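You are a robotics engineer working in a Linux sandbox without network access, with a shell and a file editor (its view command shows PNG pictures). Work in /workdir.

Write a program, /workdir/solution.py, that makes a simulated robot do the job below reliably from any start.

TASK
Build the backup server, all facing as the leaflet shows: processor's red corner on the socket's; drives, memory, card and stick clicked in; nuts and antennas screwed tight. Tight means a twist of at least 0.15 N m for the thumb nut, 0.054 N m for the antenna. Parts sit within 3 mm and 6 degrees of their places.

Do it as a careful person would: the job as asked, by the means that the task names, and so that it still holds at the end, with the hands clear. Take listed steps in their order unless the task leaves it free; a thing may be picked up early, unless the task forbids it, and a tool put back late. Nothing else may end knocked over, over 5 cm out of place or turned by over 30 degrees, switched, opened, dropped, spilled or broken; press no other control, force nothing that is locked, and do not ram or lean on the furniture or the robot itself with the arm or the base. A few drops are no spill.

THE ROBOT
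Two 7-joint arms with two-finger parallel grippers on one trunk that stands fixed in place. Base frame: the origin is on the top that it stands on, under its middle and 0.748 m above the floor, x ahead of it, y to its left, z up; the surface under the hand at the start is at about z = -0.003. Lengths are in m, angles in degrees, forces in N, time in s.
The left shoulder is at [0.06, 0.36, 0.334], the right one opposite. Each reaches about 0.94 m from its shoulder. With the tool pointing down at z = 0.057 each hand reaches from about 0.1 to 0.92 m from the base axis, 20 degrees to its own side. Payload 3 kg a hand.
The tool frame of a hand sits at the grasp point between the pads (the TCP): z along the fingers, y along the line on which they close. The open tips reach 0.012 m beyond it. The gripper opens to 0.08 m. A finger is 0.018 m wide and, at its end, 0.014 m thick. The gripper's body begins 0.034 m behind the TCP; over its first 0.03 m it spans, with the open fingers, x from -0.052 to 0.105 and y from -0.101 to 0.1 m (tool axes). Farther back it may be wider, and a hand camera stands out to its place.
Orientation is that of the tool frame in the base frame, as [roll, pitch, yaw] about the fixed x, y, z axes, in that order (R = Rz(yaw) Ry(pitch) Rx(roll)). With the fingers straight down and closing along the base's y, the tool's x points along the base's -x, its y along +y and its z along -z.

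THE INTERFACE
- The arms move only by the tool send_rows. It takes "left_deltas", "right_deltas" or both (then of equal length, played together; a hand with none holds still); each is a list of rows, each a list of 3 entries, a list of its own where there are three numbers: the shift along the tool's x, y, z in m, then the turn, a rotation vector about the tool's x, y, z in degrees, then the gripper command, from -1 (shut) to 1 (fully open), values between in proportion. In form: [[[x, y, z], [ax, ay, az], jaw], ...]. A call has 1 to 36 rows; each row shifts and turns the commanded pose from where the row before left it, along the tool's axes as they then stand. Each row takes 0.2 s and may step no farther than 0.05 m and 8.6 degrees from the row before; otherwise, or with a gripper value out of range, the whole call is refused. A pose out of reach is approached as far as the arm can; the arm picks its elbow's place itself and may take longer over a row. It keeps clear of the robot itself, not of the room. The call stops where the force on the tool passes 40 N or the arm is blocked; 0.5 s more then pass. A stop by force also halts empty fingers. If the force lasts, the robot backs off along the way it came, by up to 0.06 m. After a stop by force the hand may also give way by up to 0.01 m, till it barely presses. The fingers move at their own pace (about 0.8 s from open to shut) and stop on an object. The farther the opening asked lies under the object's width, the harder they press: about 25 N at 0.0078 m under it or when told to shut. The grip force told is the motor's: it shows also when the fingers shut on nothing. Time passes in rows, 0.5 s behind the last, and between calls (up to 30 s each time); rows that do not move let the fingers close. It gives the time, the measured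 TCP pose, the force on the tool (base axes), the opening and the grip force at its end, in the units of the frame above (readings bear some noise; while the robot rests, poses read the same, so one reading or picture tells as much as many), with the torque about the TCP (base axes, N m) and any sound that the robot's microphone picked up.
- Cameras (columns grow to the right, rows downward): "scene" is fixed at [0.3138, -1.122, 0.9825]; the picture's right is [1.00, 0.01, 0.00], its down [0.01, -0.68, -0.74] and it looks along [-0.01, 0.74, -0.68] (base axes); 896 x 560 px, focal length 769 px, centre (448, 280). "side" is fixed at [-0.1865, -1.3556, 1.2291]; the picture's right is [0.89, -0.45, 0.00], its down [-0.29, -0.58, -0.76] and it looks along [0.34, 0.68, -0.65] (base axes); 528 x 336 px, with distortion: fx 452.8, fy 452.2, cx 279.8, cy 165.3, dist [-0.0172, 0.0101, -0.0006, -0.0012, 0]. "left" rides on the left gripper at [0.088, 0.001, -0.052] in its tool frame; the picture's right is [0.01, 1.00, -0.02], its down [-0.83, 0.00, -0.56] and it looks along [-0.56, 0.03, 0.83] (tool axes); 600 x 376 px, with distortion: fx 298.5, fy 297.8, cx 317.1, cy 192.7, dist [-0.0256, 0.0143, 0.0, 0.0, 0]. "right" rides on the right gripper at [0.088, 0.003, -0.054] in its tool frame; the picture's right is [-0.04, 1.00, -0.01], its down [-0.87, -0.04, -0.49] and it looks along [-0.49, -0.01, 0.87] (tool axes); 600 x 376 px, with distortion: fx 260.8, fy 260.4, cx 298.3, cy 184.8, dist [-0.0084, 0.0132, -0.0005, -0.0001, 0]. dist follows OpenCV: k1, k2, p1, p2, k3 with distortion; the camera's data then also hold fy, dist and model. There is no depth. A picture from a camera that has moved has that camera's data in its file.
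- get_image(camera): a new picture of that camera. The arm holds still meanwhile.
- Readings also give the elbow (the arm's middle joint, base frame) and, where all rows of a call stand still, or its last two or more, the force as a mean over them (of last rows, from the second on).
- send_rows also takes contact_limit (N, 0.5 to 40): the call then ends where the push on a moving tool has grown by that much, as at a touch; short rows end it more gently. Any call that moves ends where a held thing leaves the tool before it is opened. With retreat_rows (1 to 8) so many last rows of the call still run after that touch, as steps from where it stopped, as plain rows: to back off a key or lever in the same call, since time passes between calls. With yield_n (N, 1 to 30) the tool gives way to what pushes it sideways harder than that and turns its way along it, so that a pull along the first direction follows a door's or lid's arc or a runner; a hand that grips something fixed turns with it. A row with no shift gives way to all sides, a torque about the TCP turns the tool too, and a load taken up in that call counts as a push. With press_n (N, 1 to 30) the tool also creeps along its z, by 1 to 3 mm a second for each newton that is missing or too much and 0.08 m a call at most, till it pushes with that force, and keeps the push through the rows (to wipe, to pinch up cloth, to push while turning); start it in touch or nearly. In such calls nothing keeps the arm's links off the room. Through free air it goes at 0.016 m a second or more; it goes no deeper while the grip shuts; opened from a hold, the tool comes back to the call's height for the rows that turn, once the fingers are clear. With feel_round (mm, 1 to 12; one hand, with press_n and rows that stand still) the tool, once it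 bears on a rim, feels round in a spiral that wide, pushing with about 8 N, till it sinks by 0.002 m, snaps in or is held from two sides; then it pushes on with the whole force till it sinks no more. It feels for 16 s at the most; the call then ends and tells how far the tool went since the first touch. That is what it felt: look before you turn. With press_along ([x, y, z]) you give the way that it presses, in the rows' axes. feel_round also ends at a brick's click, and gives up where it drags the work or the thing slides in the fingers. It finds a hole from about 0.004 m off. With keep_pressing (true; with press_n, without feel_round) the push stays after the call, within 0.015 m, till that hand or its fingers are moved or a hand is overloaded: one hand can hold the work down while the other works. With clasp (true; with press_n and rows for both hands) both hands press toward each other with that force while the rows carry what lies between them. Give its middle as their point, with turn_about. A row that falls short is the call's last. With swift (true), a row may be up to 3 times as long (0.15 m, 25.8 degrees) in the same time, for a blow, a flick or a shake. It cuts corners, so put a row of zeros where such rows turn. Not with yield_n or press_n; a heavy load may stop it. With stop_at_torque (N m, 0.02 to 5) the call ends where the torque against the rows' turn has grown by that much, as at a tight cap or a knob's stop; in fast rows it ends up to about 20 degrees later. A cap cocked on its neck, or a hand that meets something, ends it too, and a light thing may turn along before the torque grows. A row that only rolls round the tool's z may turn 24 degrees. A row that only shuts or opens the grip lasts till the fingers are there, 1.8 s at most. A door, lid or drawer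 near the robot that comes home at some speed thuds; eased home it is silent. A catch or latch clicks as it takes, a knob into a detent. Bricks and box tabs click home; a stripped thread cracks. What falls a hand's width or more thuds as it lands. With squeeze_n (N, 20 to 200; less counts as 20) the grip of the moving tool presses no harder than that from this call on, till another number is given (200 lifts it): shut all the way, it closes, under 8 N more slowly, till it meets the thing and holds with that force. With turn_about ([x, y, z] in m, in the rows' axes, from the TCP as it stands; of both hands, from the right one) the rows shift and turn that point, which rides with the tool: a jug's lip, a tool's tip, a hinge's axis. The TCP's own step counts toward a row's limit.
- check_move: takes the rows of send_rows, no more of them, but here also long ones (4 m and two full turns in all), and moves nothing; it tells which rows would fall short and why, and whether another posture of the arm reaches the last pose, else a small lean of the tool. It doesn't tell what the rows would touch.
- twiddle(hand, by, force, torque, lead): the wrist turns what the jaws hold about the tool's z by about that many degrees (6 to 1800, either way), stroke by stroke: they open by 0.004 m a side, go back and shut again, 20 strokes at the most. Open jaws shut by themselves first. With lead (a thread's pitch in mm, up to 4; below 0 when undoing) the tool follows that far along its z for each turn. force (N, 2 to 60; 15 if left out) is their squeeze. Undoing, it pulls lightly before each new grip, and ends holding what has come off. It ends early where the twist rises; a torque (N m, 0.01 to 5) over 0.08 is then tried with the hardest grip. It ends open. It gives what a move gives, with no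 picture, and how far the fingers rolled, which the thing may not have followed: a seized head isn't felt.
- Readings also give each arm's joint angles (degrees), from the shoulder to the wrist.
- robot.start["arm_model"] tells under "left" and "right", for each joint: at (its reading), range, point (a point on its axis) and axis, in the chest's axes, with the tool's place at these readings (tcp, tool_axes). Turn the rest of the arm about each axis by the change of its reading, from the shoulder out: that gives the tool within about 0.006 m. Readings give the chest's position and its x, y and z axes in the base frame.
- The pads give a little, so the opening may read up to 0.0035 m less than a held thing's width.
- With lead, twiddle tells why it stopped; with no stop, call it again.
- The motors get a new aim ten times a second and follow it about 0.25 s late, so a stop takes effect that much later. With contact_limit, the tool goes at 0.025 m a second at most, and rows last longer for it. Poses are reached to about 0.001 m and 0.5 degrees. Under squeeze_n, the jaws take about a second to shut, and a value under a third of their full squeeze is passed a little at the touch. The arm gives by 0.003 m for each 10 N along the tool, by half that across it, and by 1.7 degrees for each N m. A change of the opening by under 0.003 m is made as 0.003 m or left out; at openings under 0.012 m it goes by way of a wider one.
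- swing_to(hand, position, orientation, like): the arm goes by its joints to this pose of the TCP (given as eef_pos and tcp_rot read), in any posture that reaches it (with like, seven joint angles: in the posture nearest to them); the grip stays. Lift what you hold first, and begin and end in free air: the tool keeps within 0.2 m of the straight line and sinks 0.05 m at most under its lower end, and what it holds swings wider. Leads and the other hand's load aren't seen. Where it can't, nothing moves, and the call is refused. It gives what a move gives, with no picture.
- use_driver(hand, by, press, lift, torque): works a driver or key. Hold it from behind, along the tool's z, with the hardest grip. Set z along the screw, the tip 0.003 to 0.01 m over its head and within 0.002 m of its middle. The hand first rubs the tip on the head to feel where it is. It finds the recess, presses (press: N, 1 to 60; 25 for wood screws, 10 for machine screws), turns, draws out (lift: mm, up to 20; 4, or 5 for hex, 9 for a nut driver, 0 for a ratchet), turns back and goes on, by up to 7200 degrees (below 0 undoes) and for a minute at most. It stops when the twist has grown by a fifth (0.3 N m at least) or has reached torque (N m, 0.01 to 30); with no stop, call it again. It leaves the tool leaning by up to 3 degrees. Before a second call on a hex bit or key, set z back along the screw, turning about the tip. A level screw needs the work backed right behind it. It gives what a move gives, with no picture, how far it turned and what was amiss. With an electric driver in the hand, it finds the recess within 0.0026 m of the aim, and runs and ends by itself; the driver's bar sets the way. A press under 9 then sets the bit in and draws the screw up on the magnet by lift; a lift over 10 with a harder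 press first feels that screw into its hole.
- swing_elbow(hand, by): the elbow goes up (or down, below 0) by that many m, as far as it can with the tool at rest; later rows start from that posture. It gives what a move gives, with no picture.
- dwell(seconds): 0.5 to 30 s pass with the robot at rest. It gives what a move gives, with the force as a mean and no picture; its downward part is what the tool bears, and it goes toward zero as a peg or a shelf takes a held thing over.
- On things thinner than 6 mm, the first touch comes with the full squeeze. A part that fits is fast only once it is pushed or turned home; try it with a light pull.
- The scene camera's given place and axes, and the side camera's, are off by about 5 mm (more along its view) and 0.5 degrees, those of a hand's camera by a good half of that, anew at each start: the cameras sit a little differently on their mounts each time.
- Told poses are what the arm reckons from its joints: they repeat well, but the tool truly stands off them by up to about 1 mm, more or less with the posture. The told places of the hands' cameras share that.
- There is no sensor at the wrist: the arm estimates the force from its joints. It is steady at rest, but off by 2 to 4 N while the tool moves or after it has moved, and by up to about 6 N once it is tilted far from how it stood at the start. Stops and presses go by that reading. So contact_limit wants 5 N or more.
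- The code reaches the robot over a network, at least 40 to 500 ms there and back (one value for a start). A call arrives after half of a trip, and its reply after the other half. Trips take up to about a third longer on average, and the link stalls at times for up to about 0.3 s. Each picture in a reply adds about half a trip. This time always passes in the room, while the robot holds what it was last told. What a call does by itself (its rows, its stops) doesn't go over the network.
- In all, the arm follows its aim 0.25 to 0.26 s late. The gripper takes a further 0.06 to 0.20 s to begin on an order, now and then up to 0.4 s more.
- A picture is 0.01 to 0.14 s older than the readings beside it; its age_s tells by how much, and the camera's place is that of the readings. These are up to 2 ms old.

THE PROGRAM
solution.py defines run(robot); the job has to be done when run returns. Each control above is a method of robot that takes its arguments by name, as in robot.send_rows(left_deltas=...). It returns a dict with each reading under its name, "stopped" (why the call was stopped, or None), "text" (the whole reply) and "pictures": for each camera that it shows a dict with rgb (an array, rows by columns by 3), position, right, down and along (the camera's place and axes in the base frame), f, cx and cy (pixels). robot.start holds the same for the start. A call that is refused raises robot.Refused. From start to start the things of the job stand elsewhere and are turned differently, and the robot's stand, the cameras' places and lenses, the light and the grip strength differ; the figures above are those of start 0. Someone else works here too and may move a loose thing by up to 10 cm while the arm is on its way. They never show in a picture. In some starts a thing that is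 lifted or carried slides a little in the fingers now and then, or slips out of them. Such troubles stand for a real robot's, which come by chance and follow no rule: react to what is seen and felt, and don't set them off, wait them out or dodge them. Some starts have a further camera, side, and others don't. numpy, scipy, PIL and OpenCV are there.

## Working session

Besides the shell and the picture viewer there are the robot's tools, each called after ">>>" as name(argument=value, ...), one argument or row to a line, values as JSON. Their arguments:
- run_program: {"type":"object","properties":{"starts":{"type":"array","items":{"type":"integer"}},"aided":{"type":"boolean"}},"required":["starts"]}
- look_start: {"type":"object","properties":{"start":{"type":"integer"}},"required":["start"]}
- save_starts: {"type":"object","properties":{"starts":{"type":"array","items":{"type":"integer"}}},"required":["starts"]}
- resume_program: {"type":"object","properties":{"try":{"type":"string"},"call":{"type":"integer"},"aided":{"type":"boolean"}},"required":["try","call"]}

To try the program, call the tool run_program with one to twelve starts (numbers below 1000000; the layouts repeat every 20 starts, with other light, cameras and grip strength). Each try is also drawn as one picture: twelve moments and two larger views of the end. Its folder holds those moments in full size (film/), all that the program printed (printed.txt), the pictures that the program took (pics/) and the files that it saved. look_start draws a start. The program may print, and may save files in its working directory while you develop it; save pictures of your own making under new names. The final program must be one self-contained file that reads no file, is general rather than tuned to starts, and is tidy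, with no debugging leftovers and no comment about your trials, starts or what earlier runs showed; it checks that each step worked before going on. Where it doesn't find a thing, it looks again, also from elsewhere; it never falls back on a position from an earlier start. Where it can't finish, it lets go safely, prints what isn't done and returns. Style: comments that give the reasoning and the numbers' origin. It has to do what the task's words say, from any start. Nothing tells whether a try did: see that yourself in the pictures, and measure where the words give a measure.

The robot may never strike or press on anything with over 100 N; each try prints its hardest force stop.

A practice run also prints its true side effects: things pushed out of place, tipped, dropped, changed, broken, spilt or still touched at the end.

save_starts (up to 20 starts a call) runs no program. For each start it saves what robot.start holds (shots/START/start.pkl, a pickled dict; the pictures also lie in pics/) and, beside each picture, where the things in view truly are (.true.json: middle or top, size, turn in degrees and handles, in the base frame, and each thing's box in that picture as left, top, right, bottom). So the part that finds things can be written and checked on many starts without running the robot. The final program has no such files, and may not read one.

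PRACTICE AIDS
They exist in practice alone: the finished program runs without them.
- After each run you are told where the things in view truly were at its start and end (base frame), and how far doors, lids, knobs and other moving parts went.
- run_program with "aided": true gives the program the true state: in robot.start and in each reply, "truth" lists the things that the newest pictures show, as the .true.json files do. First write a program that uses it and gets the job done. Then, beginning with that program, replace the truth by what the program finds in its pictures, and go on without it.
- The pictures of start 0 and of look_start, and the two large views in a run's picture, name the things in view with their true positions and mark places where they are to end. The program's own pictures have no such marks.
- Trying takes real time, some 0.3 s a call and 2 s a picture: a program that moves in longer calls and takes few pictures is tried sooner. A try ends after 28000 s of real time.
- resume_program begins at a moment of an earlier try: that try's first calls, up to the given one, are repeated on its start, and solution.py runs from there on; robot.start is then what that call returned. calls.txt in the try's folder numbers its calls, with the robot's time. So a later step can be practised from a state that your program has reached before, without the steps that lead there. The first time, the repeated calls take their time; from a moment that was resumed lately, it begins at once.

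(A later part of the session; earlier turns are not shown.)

```bash
cd /workdir && ls . src dev runs && cat dev/build.sh && wc -l src/* dev/*.py
```

```text
.:
__pycache__
dev
pics
runs
shots
solution.py
src
start0
v

dev:
base0.py
build.sh
e1.py
e2.py
e3.py
e4.py
e5.py
e6.py
e7.py
e8.py
fb2.py
fitboard.py
fitparts.py
geo.py
ik.py
lib.py
mont.py
pool_board.py
rec.py
rect.py
t.py
t_cal.py
vis0.py

runs:
002_start19
003_start0
004_start13
004_start19
005_start0
006_start0
007_start1
007_start11
008_start0
008_start10
008_start12
008_start13
008_start2
008_start3
008_start4
008_start5
008_start6
008_start7
008_start8
008_start9
009_start14
009_start15
009_start16
009_start17
009_start18
009_start19
011_start3
012_start7
013_start6

src:
10_head.py
20_geom.py
30_models.py
40_vision.py
50_arm.py
#!/bin/bash
cd /workdir/dev; cat ../src/*.py "$@" > ../solution.py; python3 -m py_compile ../solution.py
    6 src/10_head.py
  201 src/20_geom.py
  102 src/30_models.py
  217 src/40_vision.py
  158 src/50_arm.py
   60 dev/base0.py
   14 dev/e1.py
   21 dev/e2.py
   26 dev/e3.py
   29 dev/e4.py
   26 dev/e5.py
   22 dev/e6.py
  113 dev/e7.py
   25 dev/e8.py
   16 dev/fb2.py
   62 dev/fitboard.py
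   42 dev/fitparts.py
   29 dev/geo.py
   23 dev/ik.py
   47 dev/lib.py
   15 dev/mont.py
   37 dev/pool_board.py
   18 dev/rec.py
   20 dev/rect.py
    8 dev/t.py
   26 dev/t_cal.py
   76 dev/vis0.py
 1439 total
```

```bash
cd /workdir && cat src/10_head.py src/20_geom.py src/30_models.py
```

```text
import itertools

import cv2
import numpy as np
from scipy.spatial.transform import Rotation


# ---------------------------------------------------------------------------------------------
# Poses (4 x 4, millimetres and degrees) and shapes
# ---------------------------------------------------------------------------------------------

UP = np.array([0.0, 0.0, 1.0])


def shift(x=0.0, y=0.0, z=0.0):
    pose = np.eye(4)
    pose[:3, 3] = x, y, z
    return pose


def turn(x=0.0, y=0.0, z=0.0):
    """The turn by this rotation vector."""
    pose = np.eye(4)
    pose[:3, :3] = cv2.Rodrigues(np.radians([x, y, z]))[0]
    return pose


def inverse(pose):
    out = np.eye(4)
    out[:3, :3] = pose[:3, :3].T
    out[:3, 3] = -pose[:3, :3].T @ pose[:3, 3]
    return out


def apply(pose, points):
    return np.asarray(points, float) @ pose[:3, :3].T + pose[:3, 3]


def rotvec(pose):
    return Rotation.from_matrix(pose[:3, :3]).as_rotvec(degrees=True)


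def nudged(pose, step, about):
    """The pose shifted by step[:3] and turned by step[3:6] round a point, in the outer axes."""
    return shift(*(about + step[:3])) @ turn(*step[3:6]) @ shift(*-about) @ pose


def yaw_of(pose):
    return np.degrees(np.arctan2(pose[1, 0], pose[0, 0]))


def lean_of(pose):
    return np.degrees(np.arccos(np.clip(pose[2, 2], -1, 1)))


def wrap(angle, period=360.0):
    return (angle + period / 2) % period - period / 2


def length(vector):
    return np.linalg.norm(vector, axis=-1)


def unit(vector):
    return vector / (length(vector)[..., None] + 1e-12)


def oblong(x, y, dx, dy, z):
    return np.array([[x + a * dx / 2, y + b * dy / 2, z] for a, b in ((-1, -1), (1, -1), (1, 1), (-1, 1))])


def ring(x, y, diameter, z, corners=24):
    angle = np.arange(corners) * 2 * np.pi / corners
    return np.c_[x + diameter / 2 * np.cos(angle), y + diameter / 2 * np.sin(angle), np.full(corners, z)]


class Piece:
    """A convex prism between two loops, or (without the lower loop) a flat mark on a face.

    `edges` names those that show well in a picture: t(op), s(ides), b(ottom).
    """

    def __init__(self, lower, upper, colour=None, edges='tsb', at=np.eye(4)):
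        self.upper = apply(at, upper)
        self.lower = None if lower is None else apply(at, lower)
        self.colour, self.edges = colour, edges
        self.normal = at[:3, 2]
        self.round = len(upper) > 8
        if lower is not None:
            self.sides = unit(np.cross(np.roll(self.lower, -1, 0) - self.lower, self.upper - self.lower))

    def lines(self):
        """Each edge as (start, end, normal of one face, of the other, whether it is a crease)."""
        count = len(self.upper)
        for i in range(count):
            j = (i + 1) % count
            side = self.normal if self.lower is None else self.sides[i]
            if 't' in self.edges:
                yield self.upper[i], self.upper[j], self.normal, side, True
            if self.lower is not None and 'b' in self.edges:
                yield self.lower[i], self.lower[j], -self.normal, side, True
            if self.lower is not None and 's' in self.edges:
                yield self.lower[i], self.upper[i], self.sides[i - 1], side, not self.round

    def faces(self):
        """Each face as (normal, loop of corners)."""
        yield self.normal, self.upper
        if self.lower is not None:
            yield -self.normal, self.lower
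            for i in range(0, len(self.upper), 3 if self.round else 1):
                yield self.sides[i - 1], np.array([self.lower[i - 1], self.lower[i], self.upper[i], self.upper[i - 1]])

    def frame(self):
        """Points at most 6 mm apart on all edges: two convex pieces cannot meet between them."""
        lower, upper = (loop[::3 if self.round else 1] for loop in (self.lower, self.upper))
        ends = zip(np.vstack([lower, upper, lower]), np.vstack([np.roll(lower, 1, 0), np.roll(upper, 1, 0), upper]))
        return np.vstack([np.linspace(a, b, int(length(b - a) / 6) + 1, endpoint=False) for a, b in ends])

    def planes(self):
        """Rows (n, d) with n . x < d inside; a third of a round piece's sides is enough for that."""
        pick = slice(None, None, 3 if self.round else 1)
        normals = np.vstack([self.normal, -self.normal, self.sides[pick]])
        points = np.vstack([self.upper[0], self.lower[0], self.lower[pick]])
        return np.c_[normals, (normals * points).sum(1)]


def block(x, y, dx, dy, z0, z1, *more, **named):
    return Piece(oblong(x, y, dx, dy, z0), oblong(x, y, dx, dy, z1), *more, **named)


def rod(x, y, d0, d1, z0, z1, *more, **named):
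    return Piece(ring(x, y, d0, z0), ring(x, y, d1, z1), *more, **named)


def mark(loop, *more, **named):
    return Piece(None, loop, *more, **named)


class Shape:
    """Pieces, with points along their edges and spots on their faces to look for in pictures."""

    def __init__(self, pieces, spacing=2.0):
        self.pieces = pieces
        rows = []
        for a, b, one, other, crease in (line for piece in pieces for line in piece.lines()):
            count = max(1, round(length(b - a) / spacing))
            for part in (np.arange(count) + 1) / (count + 1):
                rows.append(np.r_[a + (b - a) * part, unit(b - a), one, other, crease, length(b - a) / count])
        rows = np.array(rows).reshape(-1, 14)
        self.points, self.along, self.one, self.other = (rows[:, i:i + 3] for i in (0, 3, 6, 9))
        self.crease, self.share = rows[:, 12] > 0, rows[:, 13]
        spots = [(loop.mean(0) * (1 - part) + corner * part, normal, piece.colour)
                 for piece in pieces if piece.colour for normal, loop in piece.faces()
                 for corner in loop[::1 + len(loop) // 6] for part in (0.4, 0.75)]
        self.spots, self.facing, self.colours = (np.array([spot[i] for spot in spots]) for i in range(3))
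        planes = [piece.planes() for piece in pieces if piece.lower is not None]
        self.planes = np.vstack(planes)
        self.first = np.cumsum([0] + [len(p) for p in planes[:-1]])
        self.corners = np.vstack([loop for p in pieces if p.lower is not None for loop in (p.lower, p.upper)])
        self.frame = np.vstack([piece.frame() for piece in pieces if piece.lower is not None])
        self.low, self.high = self.corners.min(0), self.corners.max(0)
        self.middle, self.radius = (self.low + self.high) / 2, length(self.high - self.low) / 2

    def distance(self, points):
        """How far the nearest of the points is outside (at most a little more than that)."""
        outside = points @ self.planes[:, :3].T - self.planes[:, 3]
        return np.maximum.reduceat(outside, self.first, axis=1).min()

    def hides(self, points, eye):
        """Whether a piece lies between each point and the eye (all in the shape's frame)."""
        outside = points @ self.planes[:, :3].T - self.planes[:, 3]
        closing = outside - (self.planes[:, :3] @ eye - self.planes[:, 3])
        crossing = outside / np.where(np.abs(closing) < 1e-9, 1e-9, closing)
        enters = np.maximum.reduceat(np.where(closing > -1e-9, crossing, 0), self.first, axis=1)
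        leaves = np.minimum.reduceat(np.where(closing > -1e-9, 1, crossing), self.first, axis=1)
        return (np.maximum(enters, 0) < np.minimum(leaves, 1)).any(1)


class Body:
    """A shape of some size at some pose."""

    def __init__(self, shape, pose, scale=1.0):
        self.shape, self.pose, self.scale = shape, pose, scale

    def at(self, pose):
        return Body(self.shape, pose, self.scale)

    def world(self, points):
        return apply(self.pose, np.asarray(points, float) * self.scale)

    def local(self, points):
        return apply(inverse(self.pose), points) / self.scale

    @property
    def middle(self):
        return self.world(self.shape.middle)

    def hides(self, points, eye):
        return self.shape.hides(self.local(points), self.local(eye))


    def gap(self, other):
        """The free room between two bodies; beyond 30 mm only roughly."""
        rough = length(self.middle - other.middle) - self.shape.radius * self.scale - other.shape.radius * other.scale
        if rough > 30:
            return rough
        return min(a.shape.distance(a.local(b.world(b.shape.frame))) * a.scale for a, b in ((self, other), (other, self)))


# ---------------------------------------------------------------------------------------------
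# The kit. Sizes are those of the parts at a tray length of 280 mm; the common scale is measured.
# A part stands on its origin, is gripped along its y, and shows its label or chip towards -y.
# ---------------------------------------------------------------------------------------------

FRONT = turn(x=90)                  # lays a drawing in (x, height) on a part's front
BACK = turn(z=180) @ FRONT
SOCKET = (-83, -36)
STUDS = [(-119, -36), (-47, -36)]
POSTS = [(36, 68), (116, 68)]
MEMORY_SLOTS = [(-83, 54), (-83, 24)]
BAYS = [(34, -4), (62, -4), (90, -4), (118, -4)]
CARD_SLOT, CELL_SLOT, STICK_SLOT = (-12, 40), (-12, -50), (76, -66)
PRINT_TOP = 19


def slot(place, outer, mouth, top, edges):
    return [block(*place, *outer, PRINT_TOP, top, edges=edges), mark(oblong(*place, *mouth, top))]


def server_pieces():
    pieces = [block(0, 0, 280, 174, 0, 16, edges=''), block(0, 0, 270, 164, 16, PRINT_TOP, edges='t'),
              block(76, -4, 107.6, 81.7, PRINT_TOP, 56, edges='ts'),
              block(*SOCKET, 47.4, 47.4, PRINT_TOP, 23, edges='b')]
    pieces += [mark(oblong(*bay, 10.5, 71, 56)) for bay in BAYS]
    for place in MEMORY_SLOTS:
        pieces += slot(place, (77, 12), (68.6, 3.6), 29, 'tsb')
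    pieces += slot(CARD_SLOT, (12, 63), (3.7, 54.7), 29, 'ts')
    pieces += slot(CELL_SLOT, (11.8, 29), (4.2, 21.2), 28, 'ts')
    pieces += slot(STICK_SLOT, (19, 11.4), (12.6, 5), 32, 'ts')
    for angle in (0, 90, 180, 270):
        corner = shift(*SOCKET) @ turn(z=angle)
        pieces += [block(side * 18, 21.5, 11.5, 4.4, 23, 26.5, edges='', at=corner) for side in (-1, 1)]
        wall = [(23.7, 23.7), (12.2, 23.7), (12.2, 19.3), (19.3, 19.3), (19.3, 12.2), (23.7, 12.2)]
        pieces.append(mark([(x, y, 26.5) for x, y in wall], at=corner))
    for stud, post in zip(STUDS, POSTS):
        pieces += [rod(*stud, 5, 5, PRINT_TOP, 80, edges=''), rod(*post, 10, 5, PRINT_TOP, 39, edges='')]
    return pieces


SERVER = Shape(server_pieces(), 3.0)


class Kind:
    """A sort of part.

    Its bottom ends at height `floor` over each of `places` on the server, turned by `yaw`, and
    first meets its seat at height `rim`. The fingertips go down to `tips` over its bottom and close
    on `width`. It looks the same after a turn by `period`, and is fixed by 'rest', 'click' or by
    screwing it to a twist in N m.
    """

    def __init__(self, name, shape, places, yaw, floor, rim, tips, width, period, fixing):
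        self.name, self.shape, self.places, self.yaw, self.floor, self.rim = name, shape, places, yaw, floor, rim
        self.tips, self.width, self.period, self.fixing = tips, width, period, fixing
        self.round = period < 180


PROCESSOR = Kind('processor', Shape([
    block(0, 0, 37.5, 37.5, 0, 2, edges='b'), block(0, 0, 35, 35, 2, 5.5, 'steel', 't'),
    mark([(-17, -17, 5.5), (-5, -17, 5.5), (-17, -5, 5.5)], 'red')]),
    [SOCKET], yaw=0, floor=23, rim=26.5, tips=0.3, width=37.5, period=360, fixing='rest')
MEMORY = Kind('memory module', Shape([
    block(0, 0, 68, 3, 8, 32, 'teal', 'ts'), block(0, 0, 68, 3, 0, 8, edges=''),
    *(mark(oblong(x, 19.8, 12.2, 14.5, 1.6), 'black', at=face) for x in (-24, -8, 8, 24) for face in (FRONT, BACK))], 3),
    MEMORY_SLOTS, yaw=0, floor=19, rim=29, tips=15, width=3, period=180, fixing='click')
CARD = Kind('network card', Shape([
    block(0, 0, 54, 3, 9, 48, 'red', 'ts'), block(0, 0, 54, 3, 0, 9, edges=''),
    block(0, 27, 25.5, 23, 1.5, 4, 'steel', at=FRONT)]),
    [CARD_SLOT], yaw=90, floor=19, rim=29, tips=30, width=3, period=360, fixing='click')
CELL = Kind('coin cell', Shape([rod(0, 10, 20, 20, -1.6, 1.6, 'steel', at=FRONT)]),
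    [CELL_SLOT], yaw=90, floor=19, rim=28, tips=10.5, width=3.2, period=180, fixing='click')
HEAT_SINK = Kind('heat sink', Shape([
    block(0, 0, 88, 48, 0, 4, 'steel'), *(mark(ring(x, 0, 6.8, 4, 12)) for x in (-36, 36)),
    *(block(4.8 * k, 0, 2, 48, 4, 28, edges='ts' if abs(k) == 5 else 't') for k in range(-5, 6))], 4),
    [SOCKET], yaw=0, floor=28.5, rim=80, tips=8, width=48, period=180, fixing='rest')
FAN = Kind('cooling fan', Shape([
    block(0, 0, 88, 50, 0, 12, 'black'), mark(ring(0, 0, 44.4, 12)), mark(ring(0, 0, 18, 11.6), 'steel'),
    *(mark(ring(x, 0, 7, 12, 12)) for x in (-36, 36))], 3),
    [SOCKET], yaw=0, floor=56.5, rim=80, tips=2.5, width=50, period=180, fixing='rest')
NUT = Kind('thumb nut', Shape([
    rod(0, 0, 22, 22, 4, 16, 'brass'), rod(0, 0, 12, 12, 0, 4, 'brass', 'sb'), mark(ring(0, 0, 5.5, 16, 12))]),
    STUDS, yaw=0, floor=68.5, rim=80, tips=4, width=22, period=30, fixing=0.15)
ANTENNA = Kind('antenna', Shape([rod(0, 0, 12, 8, 14, 100, 'black', 'ts'), rod(0, 0, 12, 12, 0, 14, edges='')], 4),
    POSTS, yaw=0, floor=28, rim=39, tips=78, width=9, period=30, fixing=0.054)
STICK = Kind('boot stick', Shape([block(0, 0, 17.2, 7.4, 13, 51.5, 'yellow'), block(0, 0, 12, 4.5, 0, 13, edges='')]),
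    [STICK_SLOT], yaw=0, floor=20, rim=32, tips=38, width=8, period=180, fixing='click')
DRIVE = Kind('hard drive', Shape([
    block(0, 0, 70, 9.5, 12, 100, 'steel', 'ts'), block(0, 0, 70, 9.5, 0, 12, edges=''),
    mark(oblong(0, 68, 58, 48, 4.8), 'orange', at=FRONT)], 3),
    BAYS, yaw=90, floor=19, rim=56, tips=85, width=9.5, period=360, fixing='click')
LEAFLET_ORDER = [PROCESSOR, MEMORY, CARD, CELL, HEAT_SINK, FAN, NUT, ANTENNA, STICK, DRIVE]

# The hand in the tool's frame (a finger from its pad outwards), and its camera in its own.
TIP = 12
FINGER = Shape([block(0, 7, 18, 14, -6, TIP), Piece(oblong(0, 20, 21, 12, -22), oblong(0, 10, 18, 8, -6)),
                block(0, 16, 21, 20, -36, -22)])
PALM = Shape([Piece(oblong(0, 0, 62, 206, -105), oblong(0, 0, 38, 200, -34)), block(-36, 0, 32, 34, -82, -42),
              rod(0, 0, 96, 96, -270, -105), block(0, 0, 40, 190, -150, -105)])
CAMERA = Shape([block(0, 0, 28, 28, -26, 2), block(0, 45, 10, 62, -20, -8)])
```

```bash
cd /workdir && cat src/40_vision.py src/50_arm.py
```

```text
# ---------------------------------------------------------------------------------------------
# Pictures, and fitting shapes to the edges in them
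# ---------------------------------------------------------------------------------------------

class Mount:
    """Where a camera sits on its hand: as told, and the error of that once it is measured."""

    def __init__(self):
        self.readings, self.told, self.error = [], np.eye(4), np.eye(4)
        self.white = np.ones(3)

    def note(self, reading):
        """The tool's angles are told to 0.1 degrees only, so the mean of many readings is kept."""
        if len(self.readings) < 12:
            self.readings.append(reading)
            self.told = shift(*np.median(self.readings, axis=0)[:3, 3])
            self.told[:3, :3] = Rotation.from_matrix(np.array(self.readings)[:, :3, :3]).mean().as_matrix()

    @property
    def pose(self):
        return self.told @ self.error


def fingers(tool, width):
    return [Body(FINGER, tool @ turn(z=angle) @ shift(y=width / 2)) for angle in (0, 180)]


def sample(image, pixels, how=cv2.INTER_CUBIC):
    pixels = np.float32(pixels)
    return cv2.remap(image, pixels[..., 0], pixels[..., 1], how, borderMode=cv2.BORDER_REPLICATE)


class View:
    """A hand camera's picture, freed of distortion; what the fingers cover is not valid."""

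    def __init__(self, picture, mount, tool, width):
        self.mount = mount
        self.focal = np.array([picture['f'], picture.get('fy', picture['f'])])
        self.centre = np.array([picture['cx'], picture['cy']]) - 0.5    # told from the pixel's corner
        lens = np.array([[self.focal[0], 0, self.centre[0]], [0, self.focal[1], self.centre[1]], [0, 0, 1]])
        size = picture['rgb'].shape[1::-1]
        u, v = cv2.initUndistortRectifyMap(lens, np.float64(picture.get('dist', np.zeros(5))), None, lens, size,
                                           cv2.CV_32FC1)
        plain = sample(np.float32(picture['rgb']), np.dstack([u, v]), cv2.INTER_LANCZOS4)
        self.rgb = cv2.GaussianBlur(plain.clip(0, 255), (0, 0), 0.6)
        self.valid = np.pad(((u > 3) & (v > 3) & (u < size[0] - 4) & (v < size[1] - 4))[3:-3, 3:-3], 3)
        self.told = shift(*1000 * np.asarray(picture['position']))
        self.told[:3, :3] = Rotation.from_matrix(np.c_[picture['right'], picture['down'], picture['along']]).as_matrix()
        self.slack = np.eye(4)          # what the arm's reckoning is off by in this one posture
        mount.note(inverse(tool) @ self.told)
        covered = np.zeros(self.valid.shape, np.uint8)
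        for finger in fingers(self.tool, width):
            for corners in finger.world(FINGER.corners).reshape(-1, 8, 3):
                cv2.fillConvexPoly(covered, cv2.convexHull(np.int32(self.pixels(corners).clip(-5e3, 5e3))), 1)
        self.valid &= cv2.dilate(covered, np.ones((11, 11), np.uint8)) == 0

    @property
    def camera(self):
        return self.told @ self.mount.error @ self.slack

    @property
    def eye(self):
        return self.camera[:3, 3]

    @property
    def tool(self):
        return self.told @ inverse(self.mount.told)

    def pixels(self, points):
        seen = apply(inverse(self.camera), points)
        return seen[..., :2] / np.maximum(seen[..., 2:], 1e-3) * self.focal + self.centre

    def index(self, pixels):
        whole = np.clip(np.round(pixels), 0, np.array(self.valid.shape[::-1]) - 1).astype(int)
        return whole[..., 1], whole[..., 0]

    def sees(self, points, others=()):
        """Which points lie in the picture and behind none of the others."""
        seen = self.valid[self.index(self.pixels(points))]
        for body in others:
            if seen.any():
                seen[seen] = ~body.hides(points[seen], self.eye)
        return seen

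    def outline(self, body, others=()):
        """The numbers of the body's edge points that show here."""
        shape = body.shape
        towards = unit(body.local(self.eye) - shape.points)
        one, other = (towards * shape.one).sum(1), (towards * shape.other).sum(1)
        shown = np.flatnonzero(np.where(shape.crease, np.maximum(one, other) > 0.1, (one > 0) != (other > 0)))
        lifted = body.world(shape.points[shown] + 0.5 * (shape.one[shown] + shape.other[shown]))
        return shown[self.sees(lifted, [body, *others])]


class Edges:
    """What one picture shows across a body's outline, up to `reach` pixels to either side.

    For each point and each offset, `place` is the offset of the picture's edge next to it and
    `trust` (0 to 1) says how distinct that edge is.
    """

    def __init__(self, view, body, shown, reach):
        shape = body.shape
        points = body.world(shape.points[shown])
        pixels = view.pixels(points)
        along = view.pixels(body.world(shape.points[shown] + shape.along[shown])) - pixels
        self.share = np.minimum(length(along) * shape.share[shown] / 3, 1)      # 3 pixels make one measure
        along = unit(along)
        across = along[:, ::-1] * [-1, 1]
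        offsets = np.arange(-2 * reach - 2, 2 * reach + 3) / 2
        strip = pixels[:, None] + offsets[:, None] * across[:, None]
        colour = sum(sample(view.rgb, strip + step * along[:, None]) for step in (-1.2, 0, 1.2)) / 3
        slope = length(colour[:, 2:] - colour[:, :-2])
        before, here, after = slope[:, :-2], slope[:, 1:-1], slope[:, 2:]
        offsets = offsets[2:-2]
        place = offsets + 0.25 * np.clip((before - after) / (before - 2 * here + after - 1e-6), -1, 1)
        strength = here / (3 + 0.06 * colour[:, 2:-2].mean(2))                  # against grain and shading
        trust = (here >= before) * (here > after) * strength ** 2 / (strength ** 2 + 1)
        trust *= view.valid[view.index(strip[:, 2:-2])]
        nearness = np.float32(1 / (1 + (offsets[:, None] - offsets) ** 2))
        best = (trust[:, None, :] * nearness).argmax(2)
        self.place, self.trust = np.take_along_axis(place, best, 1), np.take_along_axis(trust, best, 1)
        # Pixels across the edge for each mm, degree or unit of scale of the body or the camera.
        seen = apply(inverse(view.camera), points)
        pull = np.c_[across * view.focal, -(across * view.focal * seen[:, :2]).sum(1) / seen[:, 2]] / seen[:, 2:]
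        self.by_camera = -np.c_[pull, np.radians(np.cross(seen, pull))]
        pull, lever = pull @ view.camera[:3, :3].T, points - body.pose[:3, 3]
        self.by_body = np.c_[pull, np.radians(np.cross(lever, pull)), (pull * lever).sum(1)]


def edges_of(body, views, others, reach):
    shown = [view.outline(body, others) for view in views]
    return [Edges(view, body, numbers, reach) for view, numbers in zip(views, shown) if len(numbers)]


def best_step(edges, ways, reach, tries):
    """The sum of the `ways` (rows of 7, one standard deviation each) that lays the outline on edges.

    Like edges lie side by side (fins, slots), so the robust fit starts from many random sums.
    """
    place, trust, share, moves = (np.concatenate([getattr(e, name) for e in edges])
                                  for name in ('place', 'trust', 'share', 'by_body'))
    moves = moves @ ways.T
    count, free = moves.shape
    squares = (moves[:, :, None] * moves[:, None, :]).reshape(count, -1)
    steps = np.random.default_rng(0).normal(size=(tries, free)) * np.linspace(0, 1.2, tries)[:, None] ** 0.3
    for width in (3, 2, 2, 1.5, 1.5, 1, 1, 1):
        offsets = steps @ moves.T
        at = np.arange(count), np.clip(np.round(2 * (offsets + reach)), 0, 4 * reach).astype(int)
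        weight = share * trust[at] / (1 + ((place[at] - offsets) / width) ** 2) ** 2
        stiffness = (weight @ squares).reshape(-1, free, free) + np.eye(free)
        steps = np.linalg.solve(stiffness, ((weight * place[at]) @ moves)[..., None])[..., 0]
    best = (weight.sum(1) - 0.5 * (steps ** 2).sum(1)).argmax()
    return steps[best] @ ways, weight[best].sum() / share.sum()


def leeway(place=0.0, height=0.0, lean=0.0, yaw=0.0, scale=0.0):
    return np.diag([place, place, height, lean, lean, yaw, scale])


def fit(body, views, ways, others=(), tries=60):
    """The body moved onto the pictures' edges, and the share of its outline that they bear out."""
    rough = edges_of(body, views, others, 1)
    if not rough:
        return body, 0.0
    doubt = np.percentile(length(np.vstack([e.by_body for e in rough]) @ ways.T), 90)
    score = 0.0
    for reach, count in ((int(min(3 + 2.5 * doubt, 20)), tries), (3, 1), (3, 1)):
        edges = edges_of(body, views, others, reach)
        if not edges:
            return body, 0.0
        step, score = best_step(edges, ways, reach, count)
        body = Body(body.shape, nudged(body.pose, step, body.pose[:3, 3]), body.scale * (1 + step[6]))
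    return body, score


def calibrate(server, views, ways):
    """Fit the server's pose and scale together with the errors of the cameras' mounts.

    The mounts are told some 3 mm and 0.3 degrees off, far more than a slot's play. Each picture is
    first laid on the server by itself; the joint fit then hands that slack over to the mounts.
    """
    mounts = list(dict.fromkeys(view.mount for view in views))
    scores = []
    for view in views:
        alone, score = fit(server, [view], ways, tries=200)
        view.slack = view.slack @ inverse(view.camera) @ server.pose @ inverse(alone.pose) @ view.camera
        scores.append(score)
    used = [view for view, score in zip(views, scores) if score > 0.65 * np.median(scores)]
    first = 7 + 6 * len(mounts)
    for loose in (8, 4, 2, 1, 1, 1, 1, 1):
        errors = [mount.error for mount in mounts] + [view.slack for view in used]
        state = np.concatenate([np.zeros(7)] + [np.r_[error[:3, 3], rotvec(error)] for error in errors])
        spread = np.r_[10, 10, 10, 1e-3, 1e-3, 5, 0.05, np.tile(np.repeat([3, 0.5], 3), len(mounts)),
                       np.tile(np.repeat([0.25, 0.05], 3), len(used)) * loose]
        stiffness, load = np.diag(spread ** -2), -state / spread ** 2
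        for number, view in enumerate(used):
            for edges in edges_of(server, [view], (), 2):
                off = edges.place[:, 4]
                weight = edges.share * edges.trust[:, 4] / (1 + off ** 2) ** 2
                moves = np.c_[edges.by_body, edges.by_camera, edges.by_camera]
                at = np.r_[:7, 7 + 6 * mounts.index(view.mount) + np.r_[:6], first + 6 * number + np.r_[:6]]
                stiffness[np.ix_(at, at)] += moves.T @ (moves * weight[:, None])
                load[at] += moves.T @ (weight * off)
        step = np.linalg.solve(stiffness, load)
        server = Body(SERVER, nudged(server.pose, step, server.pose[:3, 3]), server.scale * (1 + step[6]))
        changes = [shift(*change[:3]) @ turn(*change[3:]) for change in step[7:].reshape(-1, 6)]
        for mount, change in zip(mounts, changes):
            mount.error = mount.error @ change
        for view, change in zip(used, changes[len(mounts):]):
            view.slack = view.slack @ change
    calibrate.debug = scores, np.array([np.r_[v.slack[:3, 3], rotvec(v.slack)] for v in used])
    for view in views:
        view.slack = np.eye(4)
    return server

# ---------------------------------------------------------------------------------------------
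# An arm
# ---------------------------------------------------------------------------------------------

ROW_SHIFT, ROW_TURN, ROWS_A_CALL = 45.0, 8.0, 36     # a little inside the interface's limits
WIDEST = 80.0
WRIST_BEHIND_TCP = 207.0                             # from the arm's model
EASY_REACH = (320.0, 765.0)                          # of the wrist; the elbow ends at 300 and 800
TWIST_MIDDLE = -45.0                                 # the last joint runs from -209 to 119


class Trouble(Exception):
    """Something did not go as planned; the text says what."""


def tool_pose(place, heading=0.0, pitch=0.0):
    """Fingers down. At heading 0 the camera is on the robot's side; a pitch below 0 lifts it."""
    return shift(*place) @ turn(z=heading) @ turn(y=180 - pitch)


def heading_of(pose):
    return np.degrees(np.arctan2(-pose[0, 1], pose[1, 1]))


def line(start, end, step=ROW_SHIFT):
    way, roll = end[:3, 3] - start[:3, 3], rotvec(inverse(start) @ end)
    count = int(max(length(way) / step, length(roll) / ROW_TURN)) + 1
    return [shift(*way * k / count) @ start @ turn(*roll * k / count) for k in range(1, count + 1)]


class Arm:
    def __init__(self, robot, name):
        self.robot, self.name = robot, name
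        self.side = 1 if name == 'left' else -1
        self.reply = robot.start
        self.shoulder = 1000 * (np.array(robot.start['chest position']) + robot.start['arm_model'][name]['point'][0])
        self.opening = WIDEST
        self.aim, self.trust = self.pose, 1
        self.mount = Mount()
        self.look()                                     # tells where the camera sits

    @property
    def pose(self):
        pose = shift(*1000 * np.array(self.reply[self.name + '_eef_pos']))
        pose[:3, :3] = Rotation.from_euler('xyz', self.reply[self.name + '_tcp_rot'], degrees=True).as_matrix()
        return pose

    @property
    def width(self):
        return 1000 * self.reply[self.name + '_gripper_width']

    @property
    def force(self):
        return np.array(self.reply[self.name + '_force'])

    def call(self, control, free=False, **arguments):
        """Use a control, and keep track of the commanded pose that the next rows start from.

        The joints move in least steps, so a reading is some 0.3 mm off that pose. Readings after
        free moves are averaged; after anything else the arm aims at where it stands.
        """
        self.reply = getattr(self.robot, control)(**arguments)
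        off = inverse(self.aim) @ self.pose
        if not free or self.reply['stopped'] or length(off[:3, 3]) > 2.5 or length(rotvec(off)) > 1.2:
            self.aim, self.trust = self.pose, 0
        else:
            self.trust = min(self.trust + 1, 4)
            self.aim = self.aim @ shift(*off[:3, 3] / self.trust) @ turn(*rotvec(off) / self.trust)
        return self.reply['stopped']

    def rows(self, poses, start):
        """One row for each pose, rounded as the robot rounds them so that no error adds up."""
        rows = []
        for pose in poses:
            step = inverse(start) @ pose
            move, roll = step[:3, 3].round(1), rotvec(step).round(1)
            rows.append([(move / 1000).tolist(), roll.tolist(), 2 * self.opening / WIDEST - 1])
            start = start @ shift(*move) @ turn(*roll)
        return rows, start

    def follow(self, poses, step=ROW_SHIFT, **options):
        """Go through the poses on straight lines. Gives the reason if the arm was stopped."""
        poses = [pose for a, b in zip([self.aim] + poses, poses) for pose in line(a, b, step)]
        for first in range(0, len(poses), ROWS_A_CALL):
            rows, self.aim = self.rows(poses[first:first + ROWS_A_CALL], self.aim)
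            stopped = self.call('send_rows', free='press_n' not in options, **{self.name + '_deltas': rows}, **options)
            if stopped:
                return stopped
        return None

    def move(self, poses, step=ROW_SHIFT, **options):
        stopped = self.follow(poses, step, **options)
        if stopped:
            raise Trouble(stopped)

    def set_jaws(self, opening, **options):
        self.opening = min(opening, WIDEST)
        self.follow([self.aim], **options)

    def polar(self, pose):
        """A pose as bearing and distance from the shoulder, height, unwrapped heading and lean."""
        place, wrist = pose[:3, 3] - self.shoulder, self.wrist(pose)
        middle = np.degrees(np.arctan2(wrist[1], wrist[0])) + self.side * TWIST_MIDDLE
        heading = middle + wrap(heading_of(pose) - middle)
        lean = rotvec(pose @ inverse(tool_pose(place, heading)))
        return np.r_[np.arctan2(place[1], place[0]), length(place[:2]), pose[2, 3], heading, lean]

    def wrist(self, pose):
        return (pose[:3, 3] - WRIST_BEHIND_TCP * pose[:3, 2] - self.shoulder)[:2]

    def twist(self, pose):
        """About how far the last joint is from the middle of its range."""
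        return wrap(heading_of(pose) - np.degrees(np.arctan2(*self.wrist(pose)[::-1])) - self.side * TWIST_MIDDLE)

    def strain(self, pose):
        """How far the wrist would have to go outwards (or inwards, below 0) for an easy reach."""
        distance = length(self.wrist(pose))
        return np.clip(distance, *EASY_REACH) - distance

    def eased(self, pose, part=1.0):
        """The pose with the tool leant about the TCP so that the wrist is in easy reach."""
        lean = part * np.degrees(np.arcsin(np.clip(self.strain(pose) / WRIST_BEHIND_TCP, -0.7, 0.7)))
        return nudged(pose, np.r_[0, 0, 0, lean * np.cross(UP, np.r_[unit(self.wrist(pose)), 0])], pose[:3, 3])

    def route(self, start, end, height):
        """Up to that height, round the shoulder (turning as the last joint allows), and down."""
        a, b = self.polar(start), self.polar(end)
        corners = [a, np.r_[a[:2], height, a[3:]], np.r_[b[:2], height, b[3:]], b]
        poses = []
        for one, other in zip(corners, corners[1:]):
            change = other - one
            way = length([change[0] * max(a[1], b[1]), change[1], change[2]])
            count = int(np.ceil(max(way / ROW_SHIFT, length(change[3:]) / ROW_TURN) * 1.02 - 1e-3))
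            for bearing, distance, z, heading, *lean in np.linspace(one, other, count + 1)[1:]:
                place = np.r_[self.shoulder[:2] + distance * np.array([np.cos(bearing), np.sin(bearing)]), z]
                away = min(length(place - pose[:3, 3]) for pose in (start, end))
                poses.append(self.eased(shift(*place) @ turn(*lean) @ tool_pose((0, 0, 0), heading), min(away / 60, 1)))
        return poses or [end]

    def reaches(self, poses):
        """Whether the arm can go through the poses from where it is."""
        picked = [poses[i] for i in sorted(set(np.linspace(len(poses) - 1, 0, ROWS_A_CALL).round().astype(int)))]
        reply = self.robot.check_move(**{self.name + '_deltas': self.rows(picked, self.aim)[0]})
        return 'fall short' not in reply['text']

    def hand(self, pose, opening):
        return [Body(PALM, pose), Body(CAMERA, pose @ self.mount.pose)] + fingers(pose, opening)

    def look(self):
        return View(self.robot.get_image(camera=self.name)['pictures'][self.name], self.mount, self.pose, self.width)

    def viewpoint(self, target, distance, heading, slant):
        """The tool's pose whose camera looks at the target, `slant` degrees off straight down."""
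        camera = self.mount.pose
        pose = tool_pose((0, 0, 0), heading, slant - np.degrees(np.arctan2(-camera[0, 2], camera[2, 2])))
        return shift(*target - apply(pose @ camera, [0, 0, distance])) @ pose
```

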